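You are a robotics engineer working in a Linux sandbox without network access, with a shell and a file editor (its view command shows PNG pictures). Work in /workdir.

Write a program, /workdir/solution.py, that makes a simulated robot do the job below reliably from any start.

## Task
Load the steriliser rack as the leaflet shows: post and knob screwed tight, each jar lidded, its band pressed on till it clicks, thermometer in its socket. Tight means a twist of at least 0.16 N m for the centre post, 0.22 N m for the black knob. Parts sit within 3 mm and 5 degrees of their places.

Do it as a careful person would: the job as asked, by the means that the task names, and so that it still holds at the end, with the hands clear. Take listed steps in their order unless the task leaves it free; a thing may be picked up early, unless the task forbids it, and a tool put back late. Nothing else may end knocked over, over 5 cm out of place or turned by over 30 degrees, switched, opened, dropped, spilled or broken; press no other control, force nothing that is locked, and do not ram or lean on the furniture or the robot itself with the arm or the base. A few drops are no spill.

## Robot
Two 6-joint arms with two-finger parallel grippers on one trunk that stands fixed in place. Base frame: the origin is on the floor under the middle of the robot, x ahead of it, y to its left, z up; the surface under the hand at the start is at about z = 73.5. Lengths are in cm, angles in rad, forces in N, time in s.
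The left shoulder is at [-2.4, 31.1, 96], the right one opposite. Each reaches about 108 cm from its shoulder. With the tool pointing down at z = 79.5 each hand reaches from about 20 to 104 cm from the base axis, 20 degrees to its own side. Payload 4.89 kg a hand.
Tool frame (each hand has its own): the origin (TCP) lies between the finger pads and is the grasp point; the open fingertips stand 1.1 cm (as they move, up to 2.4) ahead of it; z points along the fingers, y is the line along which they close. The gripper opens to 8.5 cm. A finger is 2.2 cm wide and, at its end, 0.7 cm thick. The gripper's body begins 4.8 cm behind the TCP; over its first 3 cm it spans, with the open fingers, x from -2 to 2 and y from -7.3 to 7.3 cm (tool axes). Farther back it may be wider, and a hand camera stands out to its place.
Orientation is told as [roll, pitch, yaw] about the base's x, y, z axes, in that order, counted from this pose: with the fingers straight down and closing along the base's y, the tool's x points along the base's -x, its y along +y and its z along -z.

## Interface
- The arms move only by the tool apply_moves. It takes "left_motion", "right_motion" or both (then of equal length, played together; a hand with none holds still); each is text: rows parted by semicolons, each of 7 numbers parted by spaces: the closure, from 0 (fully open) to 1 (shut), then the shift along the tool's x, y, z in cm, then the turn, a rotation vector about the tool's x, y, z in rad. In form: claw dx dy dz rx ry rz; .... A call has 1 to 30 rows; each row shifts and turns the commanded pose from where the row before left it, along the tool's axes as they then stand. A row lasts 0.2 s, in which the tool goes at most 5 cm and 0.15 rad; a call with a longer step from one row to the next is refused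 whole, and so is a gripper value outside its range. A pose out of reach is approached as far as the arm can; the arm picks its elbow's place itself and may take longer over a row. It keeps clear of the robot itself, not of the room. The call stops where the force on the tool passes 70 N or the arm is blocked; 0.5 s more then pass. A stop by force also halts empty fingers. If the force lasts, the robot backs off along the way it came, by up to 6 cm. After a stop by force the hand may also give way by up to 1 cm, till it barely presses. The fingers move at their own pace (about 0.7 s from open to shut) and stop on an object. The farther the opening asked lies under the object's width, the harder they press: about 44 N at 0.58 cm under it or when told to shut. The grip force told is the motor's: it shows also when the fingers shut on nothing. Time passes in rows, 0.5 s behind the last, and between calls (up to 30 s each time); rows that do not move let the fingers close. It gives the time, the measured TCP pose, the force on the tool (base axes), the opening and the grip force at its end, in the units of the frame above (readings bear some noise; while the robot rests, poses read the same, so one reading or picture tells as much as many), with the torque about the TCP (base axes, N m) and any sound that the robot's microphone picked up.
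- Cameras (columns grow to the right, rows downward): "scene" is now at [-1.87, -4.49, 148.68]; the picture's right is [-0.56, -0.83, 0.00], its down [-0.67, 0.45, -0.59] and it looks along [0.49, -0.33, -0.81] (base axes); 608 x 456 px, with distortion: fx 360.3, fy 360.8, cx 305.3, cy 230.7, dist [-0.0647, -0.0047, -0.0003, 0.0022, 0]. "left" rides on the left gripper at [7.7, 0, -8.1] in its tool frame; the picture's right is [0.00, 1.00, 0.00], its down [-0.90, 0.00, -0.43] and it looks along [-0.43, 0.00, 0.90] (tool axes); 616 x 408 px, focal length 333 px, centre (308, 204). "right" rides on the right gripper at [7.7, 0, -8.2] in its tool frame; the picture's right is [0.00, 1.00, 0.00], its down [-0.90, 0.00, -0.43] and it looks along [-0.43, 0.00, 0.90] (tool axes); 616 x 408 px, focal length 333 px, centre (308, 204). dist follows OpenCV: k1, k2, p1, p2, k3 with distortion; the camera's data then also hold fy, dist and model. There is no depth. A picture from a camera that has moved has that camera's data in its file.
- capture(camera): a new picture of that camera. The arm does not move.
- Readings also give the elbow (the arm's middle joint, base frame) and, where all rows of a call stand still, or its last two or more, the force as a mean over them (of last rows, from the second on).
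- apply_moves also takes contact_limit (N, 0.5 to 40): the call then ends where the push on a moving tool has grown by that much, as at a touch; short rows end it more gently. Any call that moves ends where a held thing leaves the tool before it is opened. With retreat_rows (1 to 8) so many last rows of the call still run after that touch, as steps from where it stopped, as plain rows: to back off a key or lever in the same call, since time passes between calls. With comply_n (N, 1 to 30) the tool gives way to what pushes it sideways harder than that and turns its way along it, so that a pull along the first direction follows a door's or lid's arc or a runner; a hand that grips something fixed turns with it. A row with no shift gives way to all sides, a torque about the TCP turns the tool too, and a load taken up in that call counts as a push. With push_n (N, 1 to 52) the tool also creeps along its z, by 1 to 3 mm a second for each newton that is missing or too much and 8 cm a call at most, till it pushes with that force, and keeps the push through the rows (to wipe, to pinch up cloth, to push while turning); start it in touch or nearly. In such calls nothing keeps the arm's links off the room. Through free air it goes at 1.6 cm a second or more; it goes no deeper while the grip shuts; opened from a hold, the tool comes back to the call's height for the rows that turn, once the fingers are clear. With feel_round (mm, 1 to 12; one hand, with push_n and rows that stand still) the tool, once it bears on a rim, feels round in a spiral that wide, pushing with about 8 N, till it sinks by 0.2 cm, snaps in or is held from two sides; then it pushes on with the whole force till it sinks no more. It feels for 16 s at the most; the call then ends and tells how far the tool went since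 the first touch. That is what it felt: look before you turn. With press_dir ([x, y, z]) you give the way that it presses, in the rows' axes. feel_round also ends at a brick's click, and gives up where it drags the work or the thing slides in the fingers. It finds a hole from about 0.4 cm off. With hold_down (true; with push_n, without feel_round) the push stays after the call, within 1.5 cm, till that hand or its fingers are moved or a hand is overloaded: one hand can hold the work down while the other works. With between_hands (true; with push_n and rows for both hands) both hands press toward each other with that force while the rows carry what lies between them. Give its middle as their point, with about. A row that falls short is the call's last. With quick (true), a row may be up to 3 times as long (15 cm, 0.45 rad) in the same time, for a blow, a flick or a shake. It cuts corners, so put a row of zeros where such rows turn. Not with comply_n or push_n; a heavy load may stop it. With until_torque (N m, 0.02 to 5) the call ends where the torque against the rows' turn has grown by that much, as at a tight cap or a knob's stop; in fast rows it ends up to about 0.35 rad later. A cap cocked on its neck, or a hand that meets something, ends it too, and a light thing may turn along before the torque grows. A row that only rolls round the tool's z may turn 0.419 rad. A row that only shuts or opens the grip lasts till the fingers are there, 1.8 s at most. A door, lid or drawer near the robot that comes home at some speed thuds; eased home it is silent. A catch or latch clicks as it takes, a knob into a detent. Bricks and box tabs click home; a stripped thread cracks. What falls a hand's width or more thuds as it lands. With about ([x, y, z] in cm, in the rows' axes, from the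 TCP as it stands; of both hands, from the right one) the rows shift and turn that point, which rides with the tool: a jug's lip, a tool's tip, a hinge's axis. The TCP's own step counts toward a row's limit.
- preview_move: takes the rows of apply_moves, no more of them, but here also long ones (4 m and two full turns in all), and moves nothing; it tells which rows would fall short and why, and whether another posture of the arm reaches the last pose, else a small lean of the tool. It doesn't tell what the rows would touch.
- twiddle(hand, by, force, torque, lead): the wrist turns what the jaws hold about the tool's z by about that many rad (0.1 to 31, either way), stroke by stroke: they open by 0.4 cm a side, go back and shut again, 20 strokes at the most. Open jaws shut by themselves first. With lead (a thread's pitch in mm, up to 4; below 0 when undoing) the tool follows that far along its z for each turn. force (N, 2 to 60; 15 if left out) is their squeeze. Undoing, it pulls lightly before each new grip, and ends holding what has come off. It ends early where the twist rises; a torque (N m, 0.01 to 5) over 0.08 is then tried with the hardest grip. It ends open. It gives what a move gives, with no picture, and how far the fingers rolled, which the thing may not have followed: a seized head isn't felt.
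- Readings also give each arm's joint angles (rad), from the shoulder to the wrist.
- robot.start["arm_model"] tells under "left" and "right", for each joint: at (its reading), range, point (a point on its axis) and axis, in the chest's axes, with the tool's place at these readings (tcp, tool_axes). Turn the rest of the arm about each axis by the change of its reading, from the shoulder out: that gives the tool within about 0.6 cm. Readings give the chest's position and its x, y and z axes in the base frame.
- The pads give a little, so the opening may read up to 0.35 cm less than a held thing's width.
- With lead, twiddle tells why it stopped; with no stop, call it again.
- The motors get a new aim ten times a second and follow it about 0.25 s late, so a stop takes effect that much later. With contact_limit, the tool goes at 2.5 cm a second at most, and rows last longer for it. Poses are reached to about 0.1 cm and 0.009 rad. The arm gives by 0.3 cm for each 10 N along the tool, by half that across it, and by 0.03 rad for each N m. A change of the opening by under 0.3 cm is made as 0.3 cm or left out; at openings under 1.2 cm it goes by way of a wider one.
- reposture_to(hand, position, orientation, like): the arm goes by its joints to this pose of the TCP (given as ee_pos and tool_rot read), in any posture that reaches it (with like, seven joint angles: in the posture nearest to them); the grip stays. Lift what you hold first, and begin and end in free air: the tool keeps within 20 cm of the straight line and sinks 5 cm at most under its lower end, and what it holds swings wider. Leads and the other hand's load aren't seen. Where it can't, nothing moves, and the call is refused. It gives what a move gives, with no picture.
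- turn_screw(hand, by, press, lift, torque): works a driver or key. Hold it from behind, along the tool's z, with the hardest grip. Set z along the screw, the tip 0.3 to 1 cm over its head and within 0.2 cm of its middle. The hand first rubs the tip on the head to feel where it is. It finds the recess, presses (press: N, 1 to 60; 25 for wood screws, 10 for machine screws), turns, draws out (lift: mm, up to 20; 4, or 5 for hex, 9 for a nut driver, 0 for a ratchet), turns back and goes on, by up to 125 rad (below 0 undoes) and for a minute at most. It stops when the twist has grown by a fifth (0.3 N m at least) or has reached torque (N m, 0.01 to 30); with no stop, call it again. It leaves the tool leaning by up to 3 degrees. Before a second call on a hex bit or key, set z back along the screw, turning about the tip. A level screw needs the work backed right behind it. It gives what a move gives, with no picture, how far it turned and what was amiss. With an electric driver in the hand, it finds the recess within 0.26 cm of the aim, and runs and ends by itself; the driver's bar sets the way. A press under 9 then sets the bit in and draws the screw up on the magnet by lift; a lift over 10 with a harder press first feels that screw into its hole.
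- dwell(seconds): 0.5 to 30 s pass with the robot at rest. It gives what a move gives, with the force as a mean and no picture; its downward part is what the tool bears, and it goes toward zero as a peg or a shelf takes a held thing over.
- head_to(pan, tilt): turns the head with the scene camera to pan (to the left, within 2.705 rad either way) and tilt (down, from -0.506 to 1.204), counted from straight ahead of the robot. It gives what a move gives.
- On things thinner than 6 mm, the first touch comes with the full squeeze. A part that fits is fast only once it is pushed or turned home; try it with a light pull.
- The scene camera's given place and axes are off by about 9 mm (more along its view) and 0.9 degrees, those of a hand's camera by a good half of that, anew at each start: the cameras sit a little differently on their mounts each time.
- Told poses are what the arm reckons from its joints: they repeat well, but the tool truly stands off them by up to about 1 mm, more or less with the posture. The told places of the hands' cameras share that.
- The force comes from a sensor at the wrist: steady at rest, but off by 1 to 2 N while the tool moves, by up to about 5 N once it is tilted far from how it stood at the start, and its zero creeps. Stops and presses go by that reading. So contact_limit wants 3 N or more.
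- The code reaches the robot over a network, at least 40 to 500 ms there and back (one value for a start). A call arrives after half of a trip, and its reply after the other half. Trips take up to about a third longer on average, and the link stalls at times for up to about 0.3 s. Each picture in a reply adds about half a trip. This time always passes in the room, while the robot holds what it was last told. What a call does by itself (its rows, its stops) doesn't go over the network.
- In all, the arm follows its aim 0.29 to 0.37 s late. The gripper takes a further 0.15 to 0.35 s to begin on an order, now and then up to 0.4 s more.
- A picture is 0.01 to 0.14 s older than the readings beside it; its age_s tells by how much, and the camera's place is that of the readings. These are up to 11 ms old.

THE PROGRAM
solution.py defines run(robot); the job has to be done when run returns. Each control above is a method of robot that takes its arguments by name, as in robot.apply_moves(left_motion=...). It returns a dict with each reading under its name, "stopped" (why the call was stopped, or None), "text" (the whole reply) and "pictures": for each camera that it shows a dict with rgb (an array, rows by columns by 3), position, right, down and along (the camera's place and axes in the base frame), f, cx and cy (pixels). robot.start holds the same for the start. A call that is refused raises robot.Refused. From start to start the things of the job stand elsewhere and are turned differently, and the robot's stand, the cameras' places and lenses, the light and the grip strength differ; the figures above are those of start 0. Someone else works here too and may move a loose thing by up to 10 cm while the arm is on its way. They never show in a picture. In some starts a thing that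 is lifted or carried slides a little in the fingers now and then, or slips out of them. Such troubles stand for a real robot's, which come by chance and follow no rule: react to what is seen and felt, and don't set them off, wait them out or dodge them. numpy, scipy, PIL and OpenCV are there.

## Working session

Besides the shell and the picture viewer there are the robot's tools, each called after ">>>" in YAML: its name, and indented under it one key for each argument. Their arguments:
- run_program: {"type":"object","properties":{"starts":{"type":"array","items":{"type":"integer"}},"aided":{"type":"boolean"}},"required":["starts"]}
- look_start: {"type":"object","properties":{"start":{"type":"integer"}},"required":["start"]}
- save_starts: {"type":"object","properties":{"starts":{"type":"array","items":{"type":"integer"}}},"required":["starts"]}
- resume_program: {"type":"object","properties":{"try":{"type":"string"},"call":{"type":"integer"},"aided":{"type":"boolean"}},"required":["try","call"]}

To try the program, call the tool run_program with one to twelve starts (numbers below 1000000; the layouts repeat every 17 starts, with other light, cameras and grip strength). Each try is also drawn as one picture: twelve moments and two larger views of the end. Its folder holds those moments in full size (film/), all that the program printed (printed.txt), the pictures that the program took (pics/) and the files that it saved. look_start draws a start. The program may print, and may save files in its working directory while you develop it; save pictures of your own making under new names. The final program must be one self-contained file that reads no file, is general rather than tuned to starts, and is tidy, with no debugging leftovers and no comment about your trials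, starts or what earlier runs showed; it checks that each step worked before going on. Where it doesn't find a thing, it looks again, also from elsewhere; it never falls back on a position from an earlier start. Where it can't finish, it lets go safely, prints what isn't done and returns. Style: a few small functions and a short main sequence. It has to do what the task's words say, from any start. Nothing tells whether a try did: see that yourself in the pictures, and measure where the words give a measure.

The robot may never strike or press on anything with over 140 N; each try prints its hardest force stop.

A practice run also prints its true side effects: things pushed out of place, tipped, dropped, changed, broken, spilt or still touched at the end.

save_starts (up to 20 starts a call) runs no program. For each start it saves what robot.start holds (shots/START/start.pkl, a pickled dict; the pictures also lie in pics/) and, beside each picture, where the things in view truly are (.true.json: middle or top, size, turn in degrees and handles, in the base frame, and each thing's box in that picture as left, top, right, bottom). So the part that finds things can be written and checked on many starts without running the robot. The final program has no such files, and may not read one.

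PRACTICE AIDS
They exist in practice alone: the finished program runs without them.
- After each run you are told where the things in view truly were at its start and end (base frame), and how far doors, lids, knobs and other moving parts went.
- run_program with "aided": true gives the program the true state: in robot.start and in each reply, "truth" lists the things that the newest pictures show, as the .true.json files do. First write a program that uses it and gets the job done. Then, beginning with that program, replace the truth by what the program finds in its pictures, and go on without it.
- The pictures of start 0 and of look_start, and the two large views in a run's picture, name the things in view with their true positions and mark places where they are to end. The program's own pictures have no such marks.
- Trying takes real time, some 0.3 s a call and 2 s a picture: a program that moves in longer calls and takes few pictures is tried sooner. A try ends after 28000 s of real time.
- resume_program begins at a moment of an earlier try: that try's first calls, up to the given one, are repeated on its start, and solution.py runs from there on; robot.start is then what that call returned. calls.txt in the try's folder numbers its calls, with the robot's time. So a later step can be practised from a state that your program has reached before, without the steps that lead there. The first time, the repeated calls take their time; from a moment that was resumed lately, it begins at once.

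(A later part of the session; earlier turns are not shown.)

```bash
cd /workdir && cat src/a_head.py src/b_models.py src/c_vision.py
```

```text
"""Load the steriliser rack as its leaflet shows, with the right arm and its hand camera.

Lengths are in cm. A pose is a 4 x 4 matrix. A part's own frame lies in the middle of its
foot, with z along its axis; the rack's x points from its socket to its stud.
"""
from dataclasses import dataclass
from functools import cached_property

import cv2
import numpy as np
from numpy.linalg import inv, norm
from scipy.optimize import least_squares
from scipy.spatial.transform import Rotation

TABLE = 73.5
WORK_AREA = (16, 96, -120, 30)


class Mishap(Exception):
    """An attempt went wrong and can be made again."""


class Unfinished(Exception):
    """A step could not be done."""


# ---------------------------------------------------------------- geometry

def frame(place=(0, 0, 0), yaw=0.0, pitch=0.0, roll=0.0):
    pose = np.eye(4)
    pose[:3, :3] = Rotation.from_euler('xyz', [roll, pitch, yaw]).as_matrix()
    pose[:3, 3] = place
    return pose


def nudges(steps):
    """Poses for rows of a shift and a rotation vector."""
    poses = np.tile(np.eye(4), (len(steps), 1, 1))
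    poses[:, :3, :3] = Rotation.from_rotvec(steps[:, 3:]).as_matrix()
    poses[:, :3, 3] = steps[:, :3]
    return poses


def carry(pose, points):
    """Points of a pose's frame (or of a stack of poses) in the outer frame."""
    return points @ np.swapaxes(pose[..., :3, :3], -1, -2) + pose[..., None, :3, 3]


def circle(radius, height, count, start=0.0):
    angles = start + np.arange(count) * 2 * np.pi / count
    return np.c_[radius * np.cos(angles), radius * np.sin(angles), np.full(count, float(height))]


def lean(pose):
    return np.arccos(np.clip(pose[2, 2], -1, 1))


def heading(pose):
    return np.arctan2(-pose[0, 1], pose[1, 1])


def apart(a, b):
    """Level distance of two poses."""
    return norm(a[:2, 3] - b[:2, 3])


def raised(pose, by):
    return frame((0, 0, by)) @ pose


# ---------------------------------------------------------------- the things

GREY, WHITE, WIRE, SPOT, BLACK, DARK, CHERRY, GREEN, YELLOW, BLUE = range(10)
ALL, NEAR, FAR, SIDES = (-1, 1), (0, 1), (-1, 0), (-0.09, 0.09)


def edge(colour, points, normals, depth=1.0, arc=ALL):
    """Edge points with `colour` for `depth` behind their normals, seen on `arc` of the part."""
    normals = np.broadcast_to(normals, points.shape)
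    return np.c_[points, normals, np.tile([colour, depth, *arc], (len(points), 1))]


def rim(colour, radius, height, count=36, at=(0, 0, 0), **kw):
    """A circular edge; a negative radius has the colour outside."""
    return edge(colour, circle(abs(radius), height, count) + at, circle(np.sign(radius), 0, count), **kw)


def wall(colour, radius, heights):
    """The two outlines of a cylinder."""
    return np.vstack([rim(colour, radius, h, depth=radius, arc=SIDES) for h in heights])


def lip(colour, radius, height, way):
    """The outline of a cylinder's end, seen from the side."""
    return edge(colour, circle(radius, height, 24), circle(0.05, way, 24), 0.5, (0.75, 1))


def line(colour, start, end, normal, count):
    return edge(colour, np.linspace(start, end, count), normal)


def rod(radius, low, high, at=(0, 0, 0)):
    """Points on a cylinder's side."""
    heights = np.linspace(low, high, 2 + int(high - low))
    return np.vstack([circle(radius, h, 6 + int(8 * radius)) for h in heights]) + at


def sheet(corner, one, other):
    """Points on a parallelogram."""
    one, other = (np.linspace((0, 0, 0), v, 2 + int(norm(v) / 1.2)) for v in (one, other))
    return (corner + one[:, None] + other).reshape(-1, 3)


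@dataclass(eq=False)
class Kind:
    name: str
    edges: list           # what the camera matches
    body: list            # surface points, for keeping clear
    sure: float           # the match from which on it counts as seen
    count: int = 1
    yaws: tuple = (0.0,)  # the turns in which it looks different
    rest: tuple = (0, 0)  # height and pitch of its frame as it lies about
    upright: 'Kind' = None  # what it is, if this is its tipped form

    def __post_init__(self):
        self.edges, self.body = np.vstack(self.edges), np.vstack(self.body)


POCKETS = circle(6.62, 1.2, 5)
RINGS = circle(6.57, 0, 5)
SOCKET = np.array([-9.3, 0, 1.2])
HOLES = np.vstack([circle(2.8, 1.2, 10, np.pi / 10), circle(9.7, 1.2, 40)])

PLATE = Kind('rack', [rim(GREY, 10.4, 1.15, 60)], [rod(10.4, 0, 3.4)], 0.4)
SLEEVE = Kind('socket', [rim(YELLOW, 0.8, 4.4, 24, SOCKET, depth=0.2)], [rod(0.8, 0, 4.5, SOCKET)], 0.2)
RACK = Kind('rack', [PLATE.edges, SLEEVE.edges, *(rim(SPOT, 0.2, 0, 3, at, depth=0.2) for at in HOLES)],
            [PLATE.body, SLEEVE.body], 0.18)
POST = Kind('post', [rim(GREY, 1.27, 6.9, depth=0.4), rim(GREY, 0.42, 12.3, 12, depth=0.4), wall(GREY, 0.42, (11, 11.5, 12))],
            [rod(1.3, 0, 7.2), rod(0.45, 7, 12.4)], 0.25, rest=(1.2, 0))
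JAR = Kind('jar', [rim(CHERRY, 2.15, 6.1, arc=(-1, -0.6)), rim(CHERRY, 1.95, 7.4, arc=(-0.1, 1))], [rod(2.9, 0, 5.8), rod(2.45, 6, 7.4)], 0.25, 5)
LID = Kind('lid', [rim(GREEN, 1.87, 0.79)], [rod(2.45, 0, 1.2), rod(0.9, 1, 3.1)], 0.25, 5)
BAND = Kind('band', [rim(YELLOW, -1.76, 1.6, 48, depth=0.4), rim(YELLOW, 2.75, 1.41, 16, depth=0.4)], [rod(2.9, 0, 1.6)], 0.3, 5)
STAR = Kind('star', [rim(BLUE, r, 0.28, 14, at, depth=0.4) for r in (-1.23, 2.22) for at in RINGS],
            [rod(1.25, 0, 2.6), *(rod(2.2, 0, 0.5, at) for at in RINGS)], 0.3,
            yaws=np.arange(0, 2 * np.pi / 5, 0.1))
KNOB = Kind('knob', [rim(BLACK, 1.58, 1.76, arc=FAR), rim(BLACK, 1.52, 0, arc=NEAR), wall(BLACK, 1.58, (0.4, 1, 1.6))],
            [rod(1.7, 0, 2.3)], 0.3)
THERMOMETER = Kind('thermometer', [wall(WIRE, 0.25, np.linspace(1, 11, 11)), lip(WIRE, 0.03, 0.1, -1),
                                   wall(GREY, 1.75, (12.3, 13)), lip(GREY, 1.8, 11.95, -1), lip(GREY, 1.8, 13.4, 1)],
                   [rod(0.25, 0, 12), rod(1.8, 11.95, 13.4)], 0.35,
                   yaws=np.arange(0, 2 * np.pi, 0.08), rest=(0.25, 1.445))
DIAL = Kind('thermometer', [rim(WHITE, 1.7, 13.4)], [THERMOMETER.body], 0.3)
BLOCK = Kind('block', [line(DARK, (-7, y, 0.6), (7, y, 0.6), (0, np.sign(y), 0), 10) for y in (-2.6, 2.6)]
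             + [line(DARK, (x, -2, 0.6), (x, 2, 0.6), (np.sign(x), 0, 0), 4) for x in (-7.5, 7.5)]
             + [rim(SPOT, 0.45, 6, 12, (5.2, 0, 0), depth=0.45)],
             [sheet((-7.5, -2.6, 1.2), (15, 0, 0), (0, 5.2, 0)), rod(1.15, 1, 6, (5.2, 0, 0))], 0.15,
             yaws=np.arange(0, 2 * np.pi, 0.1))
EASEL = Kind('easel', [line(WHITE, (0, -20, 0.2), (0, 20, 0.2), (-1, 0, 0), 20)]
             + [line(WHITE, (0.6, y, 0.2), (2, y, 0.2), (0, np.sign(y), 0), 4) for y in (-21, 21)],
             [sheet((0, -21, 0), (4, 0, 7), (0, 42, 0)), sheet((4, -21, 7), (0, 0, 19.5), (0, 42, 0)),
              *(sheet((0.8, y, 0), (3.2, 0, 15), (0, 0.2, 0)) for y in (-12.7, 12.5))],
             0.5, 2, np.arange(-0.3, 0.31, 0.03))


def tipped(kind, edges, sure, rest, yaws=np.arange(0, 2 * np.pi, 0.2)):
    return Kind(kind.name, edges, [kind.body], sure, kind.count, yaws, rest, kind)


JAR_DOWN = tipped(JAR, [wall(CHERRY, 2.55, (1, 2, 3, 4, 5)), lip(CHERRY, 2.5, 0.4, -1), wall(CHERRY, 1.95, (6.3, 6.5)), lip(CHERRY, 1.9, 6.7, 1)],
                  0.3, (2.85, np.pi / 2))
LID_DOWN = tipped(LID, [rim(GREEN, 1.87, 0)], 0.3, (2.65, 2.25))
BAND_OVER = tipped(BAND, [rim(YELLOW, -1.76, 1.45, 48, depth=0.4), rim(YELLOW, 2.8, 0, 16, depth=0.2)], 0.3, (1.6, np.pi), (0.0,))
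POST_DOWN = tipped(POST, [wall(GREY, 1.27, (1, 2, 3, 4, 5, 6)), wall(WIRE, 0.42, (8, 9, 10, 11, 12))], 0.3, (1.27, np.pi / 2))
KNOB_DOWN = tipped(KNOB, [KNOB.edges], 0.3, (1.62, np.pi / 2))


@dataclass(eq=False)
class Thing:
    kind: Kind
    pose: np.ndarray
    propped: bool = False

    def points(self):
        return carry(self.pose, self.kind.body)


def fingertip(width):
    """How far the fingertips stand ahead of the TCP."""
    return np.sqrt(5.7 ** 2 - (width / 2 - 0.6) ** 2) - 3.27


def finger_boxes(width):
    """Corners (low, high) of pad, holder and linkage of both fingers, in the tool's frame."""
    y, tip = width / 2, fingertip(width)
    one = np.array([[(-1.1, y, tip - 3.8), (1.1, y + 0.7, tip)],
                    [(-0.9, y, tip - 3.8), (0.9, y + 1.35, tip - 0.5)],
                    [(-1.7, y - 0.2, -5.5), (1.7, y + 3.3, tip - 3.7)]])
    return np.vstack([one, np.sort(one * [1, -1, 1], axis=1)])


def hand_boxes(width):
    """The fingers, then gripper body, camera and wrist."""
    span = min(7.3, width / 2 + 4.6)
    return np.vstack([finger_boxes(width), [[(-2, -span, -9), (2, span, -4.8)],
                                            [(-3.8, -4.2, -19), (3.8, 4.2, -8)],
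                                            [(3, -1.8, -12), (9.6, 1.8, -6.2)],
                                            [(-5.5, -5.5, -34), (5.5, 5.5, -19)]]])


# ---------------------------------------------------------------- seeing

CAMERA = np.array([7.68, 0, -8.15])


def soft(value):
    return 0.5 + 0.5 * np.tanh(value)


def colour_masks(rgb):
    """How much each pixel is of each colour, with the table's wood as the reference."""
    image = cv2.GaussianBlur(rgb.astype(np.float32), (0, 0), 0.6) + 6
    r, g, b = cv2.split(image)
    wood = (g > 0.45 * r) & (g < 0.78 * r) & (b > 0.3 * g) & (b < 0.85 * g) & (r > 60)
    if wood.mean() > 0.05:
        r, g, b = cv2.split(image / np.median(image[wood], axis=0) * np.float32([166, 112, 70]))
    grey = soft((b - 0.67 * r) / 20) * soft((1.5 * r - b) / 25) * soft((r - 80) / 22) * soft((r - g + 25) / 12)
    ridge = cv2.morphologyEx(np.log(b), cv2.MORPH_TOPHAT, np.ones((13, 13)))
    pit = cv2.morphologyEx(np.log(g), cv2.MORPH_BLACKHAT, np.ones((13, 13)))
    return {GREY: grey,
            WHITE: grey * soft((g - 135) / 28),
            WIRE: grey * soft((ridge - 0.3) / 0.2),
            SPOT: soft((pit - 0.3) / 0.25),
            BLACK: soft((30 - abs(r - b)) / 18) * soft((120 - r) / 50),
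            DARK: soft((125 - r) / 35),
            CHERRY: soft((r + b - 2 * g - 38) / 20) * soft((r - b) / 15),
            GREEN: soft((g - r + 5) / 30) * soft((g - b + 5) / 15),
            YELLOW: soft((g - b - 70) / 28) * soft((g - 0.62 * r) / 18),
            BLUE: soft((b - r - 5) / 45) * soft((b - g - 5) / 20)}


class View:
    """One picture of the hand camera; `offset` and `mount` correct the camera's told pose."""

    def __init__(self, picture, tool, width, offset, mount):
        self.picture, self.tool, self.width = picture, tool, width
        self.told = frame(picture['position'])
        self.told[:3, :3] = np.transpose([picture[axis] for axis in ('right', 'down', 'along')])
        self.pose = offset @ self.told @ mount
        self.lens = np.array([[picture['f'], 0, picture['cx'] - 0.5], [0, picture['f'], picture['cy'] - 0.5], [0, 0, 1]])

    def pixels(self, points, pose=None):
        seen = carry(inv(self.pose if pose is None else pose), points) @ self.lens.T
        return seen[..., :2] / np.maximum(seen[..., 2:], 0.5)

    @cached_property
    def masks(self):
        """The colour masks, unknown (nan) where the fingers are."""
        hidden = np.zeros(self.picture['rgb'].shape[:2], np.uint8)
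        for low, high in finger_boxes(self.width):
            corners = np.stack(np.meshgrid(*zip(low - 0.08, high + 0.08)), -1).reshape(-1, 3)
            cv2.fillConvexPoly(hidden, cv2.convexHull(self.pixels(carry(self.tool, corners)).astype(np.int32)), 1)
        return {colour: np.where(hidden, np.float32('nan'), mask) for colour, mask in colour_masks(self.picture['rgb']).items()}

    def sample(self, colour, points):
        return cv2.remap(self.masks[colour], self.pixels(points).astype(np.float32), None, cv2.INTER_LINEAR, borderValue=np.nan)


def probes(kind, pose, eye, margin):
    """Per colour, the points just inside and just outside the edges that show from `eye`."""
    toward = carry(inv(pose), eye[None])[0]
    facing = kind.edges[:, 3:5] @ toward[:2] / norm(kind.edges[:, 3:5], axis=1) / max(norm(toward[:2]), 1e-3)
    facing *= np.where(kind.edges[:, 5] * (toward[2] - kind.edges[:, 2]) > 0, -1, 1)
    edges = kind.edges[(facing >= kind.edges[:, 8] - 1e-6) & (facing <= kind.edges[:, 9] + 1e-6)]
    for colour in np.unique(edges[:, 6]):
        own = edges[edges[:, 6] == colour]
        yield int(colour), own[:, :3] - own[:, 3:6] * np.minimum(margin, own[:, 7:8]), own[:, :3] + own[:, 3:6] * margin


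def match(views, kind, poses, margin):
    """For each pose, the mean colour contrast across the kind's edges."""
    total, seen, wanted = np.zeros((3, len(poses)))
    for view in views:
        for colour, inside, outside in probes(kind, poses[0], view.pose[:3, 3], margin):
            contrast = view.sample(colour, carry(poses, inside)) - view.sample(colour, carry(poses, outside))
            total += np.nansum(contrast, 1)
            seen += np.isfinite(contrast).sum(1)
            wanted += len(inside) / len(views)
    return total / np.maximum(seen, 0.5 * wanted)


def fit(views, kind, pose, spread, about=None):
    """Best pose near `pose`, and its match. `spread` is the doubt in the axes of `about`."""
    about = pose if about is None else about
    random = np.random.default_rng(0)
    mean, cov = np.zeros(6), np.diag(np.square(spread))
    least = cov / max(spread[:3]) ** 2 / 4
    for margin in np.geomspace(np.clip(max(spread[:3]), 0.2, 0.4), 0.07, 12):
        steps = random.multivariate_normal(mean, cov + least * margin ** 2, 500)
        steps[0] = mean
        scores = match(views, kind, about @ nudges(steps) @ inv(about) @ pose, margin)
        best = steps[np.argsort(scores)[-40:]]
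        mean, cov = best.mean(0), 1.2 * np.cov(best.T) + 0.1 * cov
    pose = about @ nudges(mean[None]) @ inv(about) @ pose
    return pose[0], match(views, kind, pose, 0.2)[0]


def scan(views, kind, area=WORK_AREA, step=0.5):
    """The likeliest places of a kind within an area of the table, best first."""
    size = (int((area[1] - area[0]) / step), int((area[3] - area[2]) / step))
    maps, poses = [], []
    for yaw in kind.yaws:
        pose = frame((area[0], area[2], TABLE + kind.rest[0]), yaw, kind.rest[1])
        total, seen, wanted = np.zeros(size[::-1], np.float32), 0, 0
        for colour, inside, outside in probes(kind, pose, pose[:3, 3] + [0, 0, 1], 0.45):
            inside, outside = (points[::1 + len(points) // 30] for points in (inside, outside))
            wanted += len(inside)
            for view in views:
                project = view.lens @ inv(view.pose)[:3]
                for pair in zip(carry(pose, inside), carry(pose, outside)):
                    a, b = (cv2.warpPerspective(view.masks[colour], np.c_[project[:, :2] * step, project @ [*point, 1]], size,
                                                flags=cv2.INTER_LINEAR | cv2.WARP_INVERSE_MAP, borderValue=np.nan) for point in pair)
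                    known = np.isfinite(a - b)
                    total += np.where(known, a - b, 0)
                    seen += known.astype(np.float32)
        maps.append(total / np.maximum(seen, wanted * min(len(views), 1.5)))
        poses.append(pose)
    score, turn = np.max(maps, 0), np.argmax(maps, 0)
    peaks = np.argwhere(score == cv2.dilate(score, np.ones((13, 13))))
    peaks = peaks[np.argsort(-score[tuple(peaks.T)])[:kind.count + 3]]
    return [(frame((column * step, row * step, 0)) @ poses[turn[row, column]], score[row, column]) for row, column in peaks]


def turned_to_socket(views, plate):
    """The rack's pose, given roughly that of its round plate."""
    plate, _ = fit(views, PLATE, plate, (0.8, 0.8, 0, 0, 0, 0))
    turns = np.array([plate @ frame(yaw=yaw) for yaw in np.arange(0, 2 * np.pi, 0.02)])
    return turns[match(views, SLEEVE, turns, 0.4).argmax()]


def hole_pixels(view, rack):
    """The rack's holes that show in a view, and their pixels."""
    dark = np.nan_to_num(view.masks[SPOT])
    count, labels, stats, _ = cv2.connectedComponentsWithStats((dark > 0.4).astype(np.uint8))
    expected = view.pixels(carry(rack, HOLES))
    for label in range(1, count):
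        wide, high, area = stats[label, 2:]
        if area >= 6 and max(wide, high) < 12 and area > 0.55 * wide * high:
            spot = labels == label
            middle = np.average(np.argwhere(spot)[:, ::-1], axis=0, weights=dark[spot] - 0.35)
            gaps = norm(expected - middle, axis=1)
            if gaps.min() < 4:
                yield [*HOLES[gaps.argmin()], *middle]


def calibrate(views, rack):
    """The camera's corrections and the rack's pose, from the rack's holes in several views."""
    found = [np.reshape(list(hole_pixels(view, fit([view], RACK, rack, (0.7, 0.7, 0.4, 0, 0, 0.03))[0])), (-1, 5)) for view in views]

    def solved(x):
        return nudges(x[None, :6])[0], rack @ frame(x[6:9], x[9])

    def misses(x):
        mount, pose = solved(x)
        gaps = [view.pixels(carry(pose, holes[:, :3]), view.told @ mount) - holes[:, 3:] for view, holes in zip(views, found)]
        return np.r_[np.vstack(gaps).ravel(), x[:3] * 0.5]

    result = least_squares(misses, np.zeros(10), loss='soft_l1', f_scale=0.3)
    if sum(len(holes) > 12 for holes in found) < 4 or np.median(abs(result.fun)) > 0.5:
        return None
    offset = frame(np.mean([(view.tool @ frame(CAMERA) - view.told)[:3, 3] for view in views], axis=0))
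    mount, pose = solved(result.x)
    return (offset, mount), offset @ pose
```

```bash
cd /workdir && cat src/d_hand.py src/e_scene.py src/f_plan.py
```

```text
# ---------------------------------------------------------------- moving

FULL_WIDTH = 8.53
ARM_AXIS = np.array([6.0, -42.0])


def tool_pose(place, yaw=0.0, pitch=0.0, roll=0.0):
    return frame(place, yaw, pitch, roll) @ np.diag([-1.0, 1, -1, 1])


def pitch_of(tool):
    return np.arctan2(tool[2, 0], -tool[2, 2])


def camera_over(x, y, distance, yaw=0.0, pitch=0.44):
    """The tool pose from which the camera looks at a point of the table; by default straight down."""
    return tool_pose((x, y, TABLE), yaw, pitch) @ frame(distance * np.array([0.43, 0, -0.9]) - CAMERA)


def wrist(tool):
    """The right arm's bearing at a tool pose, and points along its wrist's links."""
    middle = tool[:3, 3] - 24.2 * tool[:3, 2]
    x, y = middle[:2] - ARM_AXIS
    bearing = np.arctan2(y, x) - np.arcsin(min(13.4 / np.hypot(x, y), 1))
    side = np.array([-np.sin(bearing), np.cos(bearing), 0])
    back = np.cross(side, tool[:3, 2])
    joint = middle + 10 * back / norm(back)
    return bearing, np.array([(middle + joint) / 2, joint, joint - 6.5 * side, joint - 13 * side])


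def twist(tool):
    """How far the hand is turned from the middle of its range."""
    return (heading(tool) - wrist(tool)[0] + np.pi) % (2 * np.pi) - np.pi


def swing(start, goal):
    """Poses from start to goal that turn the way the wrist's range allows."""
    yaws = [wrist(pose)[0] + twist(pose) for pose in (start, goal)]
    pitches = [pitch_of(pose) for pose in (start, goal)]
    shares = np.linspace(0, 1, 2 + int(abs(yaws[1] - yaws[0]) / 1.2))[1:-1]
    return [tool_pose(start[:3, 3] + s * (goal - start)[:3, 3], np.interp(s, (0, 1), yaws), np.interp(s, (0, 1), pitches))
            for s in shares] + [goal]


class Hand:
    """One arm with its gripper and camera. Every move is reckoned from the measured pose."""

    def __init__(self, robot, side):
        self.robot, self.side = robot, side
        self.corrections = np.eye(4), np.eye(4)
        self.closure, self.load, self.clicked = 0.0, None, False
        self.read(robot.start)

    def read(self, reply):
        roll, pitch, yaw = reply[f'{self.side}_tool_rot']
        self.pose = tool_pose(reply[f'{self.side}_ee_pos'], yaw, pitch, roll)
        self.width, self.squeeze = reply[f'{self.side}_width'], reply[f'{self.side}_grasp_force']
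        self.torque = np.array(reply[f'{self.side}_torque'])
        self.stopped, self.text = reply.get('stopped'), reply.get('text', '')
        self.clicked = self.clicked or 'snap' in self.text or 'click' in self.text

    def rows(self, goals, step=4.8, turn=0.145):
        rows = []
        for start, goal in zip([self.pose, *goals], goals):
            change = inv(start) @ goal
            spin = Rotation.from_matrix(change[:3, :3]).as_rotvec()
            count = 1 + int(max(norm(change[:3, 3]) / step, norm(spin) / turn))
            rows += [[*Rotation.from_rotvec(-spin * i / count).apply(change[:3, 3] / count), *spin / count] for i in range(count)]
        return rows

    def motion(self, rows):
        return {f'{self.side}_motion': '; '.join(' '.join(f'{v:.5f}' for v in (self.closure, *row)) for row in rows)}

    def play(self, rows, **options):
        for first in range(0, len(rows), 30):
            self.read(self.robot.apply_moves(**self.motion(rows[first:first + 30]), **options))
            if self.stopped:
                return False
        return True

    def reaches(self, goals):
        try:
            return 'every row is in reach' in self.robot.preview_move(**self.motion(self.rows(goals, 100, 1.5)))['text']
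        except self.robot.Refused:
            return False

    def move(self, *goals):
        """Moves through free air; true if it got there."""
        return self.play(self.rows(goals)) and norm((self.pose - goals[-1])[:3, 3]) < 1

    def feel(self, goal, force=8, step=0.5):
        """Moves slowly and stops at a touch; true if there was none."""
        return self.play(self.rows([goal], step), contact_limit=force)

    def trim(self, goal):
        for _ in range(3):
            if norm((self.pose - goal)[:3, 3]) > 0.06 or norm((self.pose - goal)[:3, :3]) > 0.01:
                self.feel(goal)

    def push(self, force, **options):
        self.play([[0] * 6] * 8, push_n=force, **options)

    def twiddle(self, torque):
        """Screws on what is between the fingers; true once it takes the torque."""
        self.read(self.robot.twiddle(hand=self.side, by=28, lead=1.25, torque=torque, force=25))
        return 'rose to the torque' in self.text

    def open(self, width):
        self.closure = float(np.clip(1 - width / FULL_WIDTH, 0, 1))
        self.play([[0] * 6])

    def holds(self):
        """Whether the load is in the fingers; a doubtful reading is taken again."""
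        if self.squeeze < 20 or self.stopped:
            self.play([[0] * 6] * 3)
        return self.squeeze > 5 and abs(self.width - self.load.grip.width) < 0.4

    def look(self):
        return View(self.robot.capture(camera=self.side)['pictures'][self.side], self.pose, self.width, *self.corrections)


# ---------------------------------------------------------------- the table

CLEAR = 16.0
HIGH = TABLE + 29.5
PARTS = (STAR, JAR, LID, BAND, POST, KNOB, THERMOMETER)


class Scene:
    """What is known to be on the table. Loaded parts are kept in the rack's frame."""

    def __init__(self):
        self.rack = None
        self.fixed, self.loose, self.loaded = [], [], []
        self.surveys = 0

    def points(self, without=None):
        racked = [Thing(RACK, self.rack), *(Thing(part.kind, self.rack @ part.pose) for part in self.loaded)]
        return np.vstack([thing.points() for thing in racked + self.fixed + self.loose if thing is not without])

    def front(self):
        """The x up to which the easels leave the table free."""
        return min([thing.pose[0, 3] for thing in self.fixed if thing.kind is EASEL], default=WORK_AREA[1] - 10)

    def has_room(self, thing):
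        middle = thing.points().mean(0)[:2]
        gaps = [norm(other.points().mean(0)[:2] - middle) for other in self.loose if other.kind is not THERMOMETER]
        return (middle[0] < self.front() + 3 and norm(middle - self.rack[:2, 3]) > 10.4
                and (thing.kind is THERMOMETER or min(gaps, default=9) > 2.2))

    def of(self, kind):
        return [thing for thing in self.loose if thing.kind is kind]

    def tipped(self, kind):
        return [thing for thing in self.loose if thing.kind.upright is kind]

    def racked(self, kind):
        return [part for part in self.loaded if part.kind is kind]


def route(hand, scene, goal, hanging=2.5):
    """Up, across the free middle of the table, and on to a pose above the goal."""
    level = max(TABLE + CLEAR + hanging, goal[2, 3])
    up, over = raised(hand.pose, max(level - hand.pose[2, 3], 0)), raised(goal, level - goal[2, 3])
    start, end = (frame((np.clip(pose[0, 3], 42, scene.front() - 9) - pose[0, 3], 0, 0)) @ pose for pose in (up, over))
    return [up, start, *swing(start, end), over]


def overview(hand, spots, distance):
    """Pictures from above everything, as straight down as the arm's reach allows."""
    views = []
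    for x, y in spots:
        up = raised(hand.pose, max(HIGH - hand.pose[2, 3], 0))
        paths = [[up, *swing(up, camera_over(x, y, distance, 0, pitch))] for pitch in (0.44, 0.3, 0.15, 0)]
        hand.move(*next(filter(hand.reaches, paths), paths[-1]))
        views.append(hand.look())
    return views


def table_views(hand, scene):
    """Pictures of the whole table, from other places each time."""
    dx, dy = [(0, 0), (-5, 10), (4, -10)][scene.surveys % 3]
    scene.surveys += 1
    return overview(hand, np.add([(46, -88), (46, -48), (46, -8), (72, -8), (72, -48), (72, -88)], (dx, dy)), 50)


def measure(views, thing, doubt):
    """Fits a thing as it lies. Of a propped knob only the line of its lean can be told."""
    kind, pose = thing.kind, thing.pose
    if kind in (KNOB, THERMOMETER):
        half = frame((0, 0, kind.body[:, 2].max() / 2))
        ways = (1, 1, 1, 0.4, 0.4, 0) if kind is KNOB else (1, 1, 1.5, 0.1, 0.15, 0)
        free, score = fit(views, kind, pose, doubt * np.array(ways), pose @ half)
        middle, yaw = (free @ half)[:3, 3], np.arctan2(free[1, 2], free[0, 2])
        if middle[2] > TABLE + 1.5 and lean(free) > 0.3:
            return Thing(kind, frame(middle, yaw, 0 if kind is KNOB else lean(free)) @ inv(half), True), score
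        pose = frame(middle, yaw, kind.rest[1]) @ inv(half)
        pose[2, 3] = TABLE + kind.rest[0] + 1.2 * (middle[2] > TABLE + 1.8)
    pose, score = fit(views, kind, pose, (doubt, doubt, 0, 0, 0, 0.08 * doubt * (len(kind.yaws) > 1)), frame(pose[:3, 3]))
    return Thing(kind, pose), score


def find_parts(views, scene):
    scene.loose = []
    for kind in PARTS:
        missing = kind.count - len(scene.racked(kind))
        likely = [Thing(kind, pose) for pose, _ in scan(views, kind)] if missing else []
        found = [measure(views, thing, 0.6) for thing in likely if scene.has_room(thing)]
        for thing, score in sorted(found, key=lambda pair: -pair[1]):
            if score > kind.sure and len(scene.of(kind)) < missing and scene.has_room(thing):
                scene.loose.append(thing)


def find_easels(views, scene):
    for pose, score in scan(views, EASEL):
        if score > EASEL.sure and all(apart(pose, other.pose) > 40 for other in scene.fixed):
            scene.fixed.append(Thing(EASEL, pose))


def find_block(views, scene, post):
    """The wooden block that the post stands on."""
    turns = np.array([post.pose @ frame(yaw=yaw) @ frame((5.2, 0, -1.2)) for yaw in BLOCK.yaws])
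    scene.fixed = [thing for thing in scene.fixed if thing.kind is not BLOCK]
    scene.fixed.append(Thing(BLOCK, turns[match(views, BLOCK, turns, 0.25).argmax()]))


def first_survey(hand, scene):
    """Finds the rack, calibrates the camera on it, and finds all other things."""
    for _ in range(3):
        views = table_views(hand, scene)
        plate, score = scan(views, PLATE)[0]
        if score < PLATE.sure / 2:
            continue
        close = []
        for dx, dy, yaw, pitch in [(-3, -9, -1.5, 0.1), (-6, 0, -1.4, 0.44), (0, 9, 0, 0), (0, -9, 0, 0.44), (-6, 0, 1.4, 0.44), (-3, 9, 1.5, 0.1)]:
            hand.move(*swing(hand.pose, camera_over(plate[0, 3] + dx, plate[1, 3] + dy, 35, yaw, pitch)))
            close.append(hand.look())
        solved = calibrate(close + views, turned_to_socket(close, plate))
        if solved:
            hand.corrections, scene.rack = solved
            close, views = ([View(view.picture, view.tool, view.width, *hand.corrections) for view in group] for group in (close, views))
            if abs(heading(inv(scene.rack) @ turned_to_socket(close, scene.rack))) < 0.08:
                find_easels(views, scene)
                return find_parts(views, scene)
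    raise Unfinished('the rack was not found')


def find_rack(views, scene):
    rack, score = fit(views, RACK, scene.rack, (0.3, 0.3, 0, 0, 0, 0.02))
    if score < RACK.sure:
        plate = frame((*scan(views, PLATE)[0][0][:2, 3], scene.rack[2, 3]))
        rack, score = fit(views, RACK, turned_to_socket(views, plate), (0.3, 0.3, 0, 0, 0, 0.02))
    if score > RACK.sure and abs(carry(rack, HOLES) - carry(scene.rack, HOLES)).max() > 0.1:
        scene.rack = rack
    return score > RACK.sure


def survey(hand, scene):
    views = table_views(hand, scene)
    find_rack(views, scene)
    find_parts(views, scene)


# ---------------------------------------------------------------- choosing a grip

ROUND = np.arange(0, 2 * np.pi, np.pi / 24)
FIFTHS = np.arange(5) * 2 * np.pi / 5
LEANS = (0, 0.3, -0.3)


@dataclass
class Grip:
    height: float           # where on the part's axis
    width: float
    reach: float            # how far the fingertips pass that place
    pitches: tuple = LEANS
    turns: tuple = tuple(ROUND)

    @property
    def opening(self):
        return self.width + 1.3


def grasps(thing, grip, pitch):
    """Tool poses that take a thing with the fingers closing level."""
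    spot = (thing.pose @ frame((0, 0, grip.height)))[:3, 3]
    room = spot[2] - thing.points()[:, 2].min() - 0.25
    reach = min(grip.reach, (room - 1.1 * abs(np.sin(pitch))) / np.cos(pitch))
    return [tool_pose(spot, heading(thing.pose) + turn, pitch) @ frame((0, 0, reach - fingertip(grip.width))) for turn in grip.turns]


def gaps(tool, width, points):
    """How near each piece of the hand and wrist comes to the points."""
    boxes = hand_boxes(width)[:, None].astype(np.float32)
    beyond = abs(carry(inv(tool), points).astype(np.float32) - boxes.mean(2)) - np.ptp(boxes, axis=2) / 2
    hand = norm(np.maximum(beyond, 0), axis=2) + np.minimum(beyond.max(2), 0)
    links = norm(points - wrist(tool)[1][:, None], axis=2) - 5.5
    return np.vstack([hand, links]).min(1)


def ranked(tools, width, points):
    """(cost, least gap, pose) of the tool poses that suit the arm, best first."""
    spot = tools[0][:3, 3]
    wanted = norm(points[:, :2] - spot[:2], axis=1) < 12 + 2 * np.maximum(points[:, 2] - spot[2], 0)
    points = np.vstack([points[wanted & (points[:, 2] > spot[2] - 5)], [spot - 50]])
    rated = []
    for tool in tools:
        if abs(twist(tool)) < 2.97 and norm(wrist(tool)[1][1, :2] - ARM_AXIS) > 21.5:
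            near = gaps(tool, width, points)
            cost = np.exp(-np.maximum(near, -1.5) / 0.4).sum() + 0.03 * abs(twist(tool)) + 0.6 * abs(tool[2, 0])
            rated.append((cost, near.min(), tool))
    return sorted(rated, key=lambda option: option[0])


def placings(target, held, turns):
    return [target @ frame(yaw=turn) @ inv(held) for turn in turns]


def first_in_reach(hand, scene, options):
    """The first of the ranked options whose tool pose the arm can get to."""
    for option in options[:25]:
        if hand.reaches([*route(hand, scene, raised(option[2], 7)), option[2]]):
            return option
    return None


def choose(hand, scene, things, grips, target=None, turns=ROUND):
    """(cost, least gap, tool pose, thing, grip) of the freest way to take one of the things to a target."""
    options, placing = [], {}
    for thing in things:
        others = scene.points(without=thing)
        for rank, grip in enumerate(grips):
            for pitch in grip.pitches:
                picks = ranked(grasps(thing, grip, pitch), grip.opening, others)
                if picks and target is not None and pitch not in placing:
                    places = ranked(placings(target, inv(picks[0][2]) @ thing.pose, turns), grip.opening, others)
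                    placing[pitch] = places[0][0] if places else 99
                options += [(cost + placing.get(pitch, 0) + 0.3 * rank, gap, tool, thing, grip) for cost, gap, tool in picks[:12:2] or picks]
    return first_in_reach(hand, scene, sorted(options, key=lambda option: option[0]))
```

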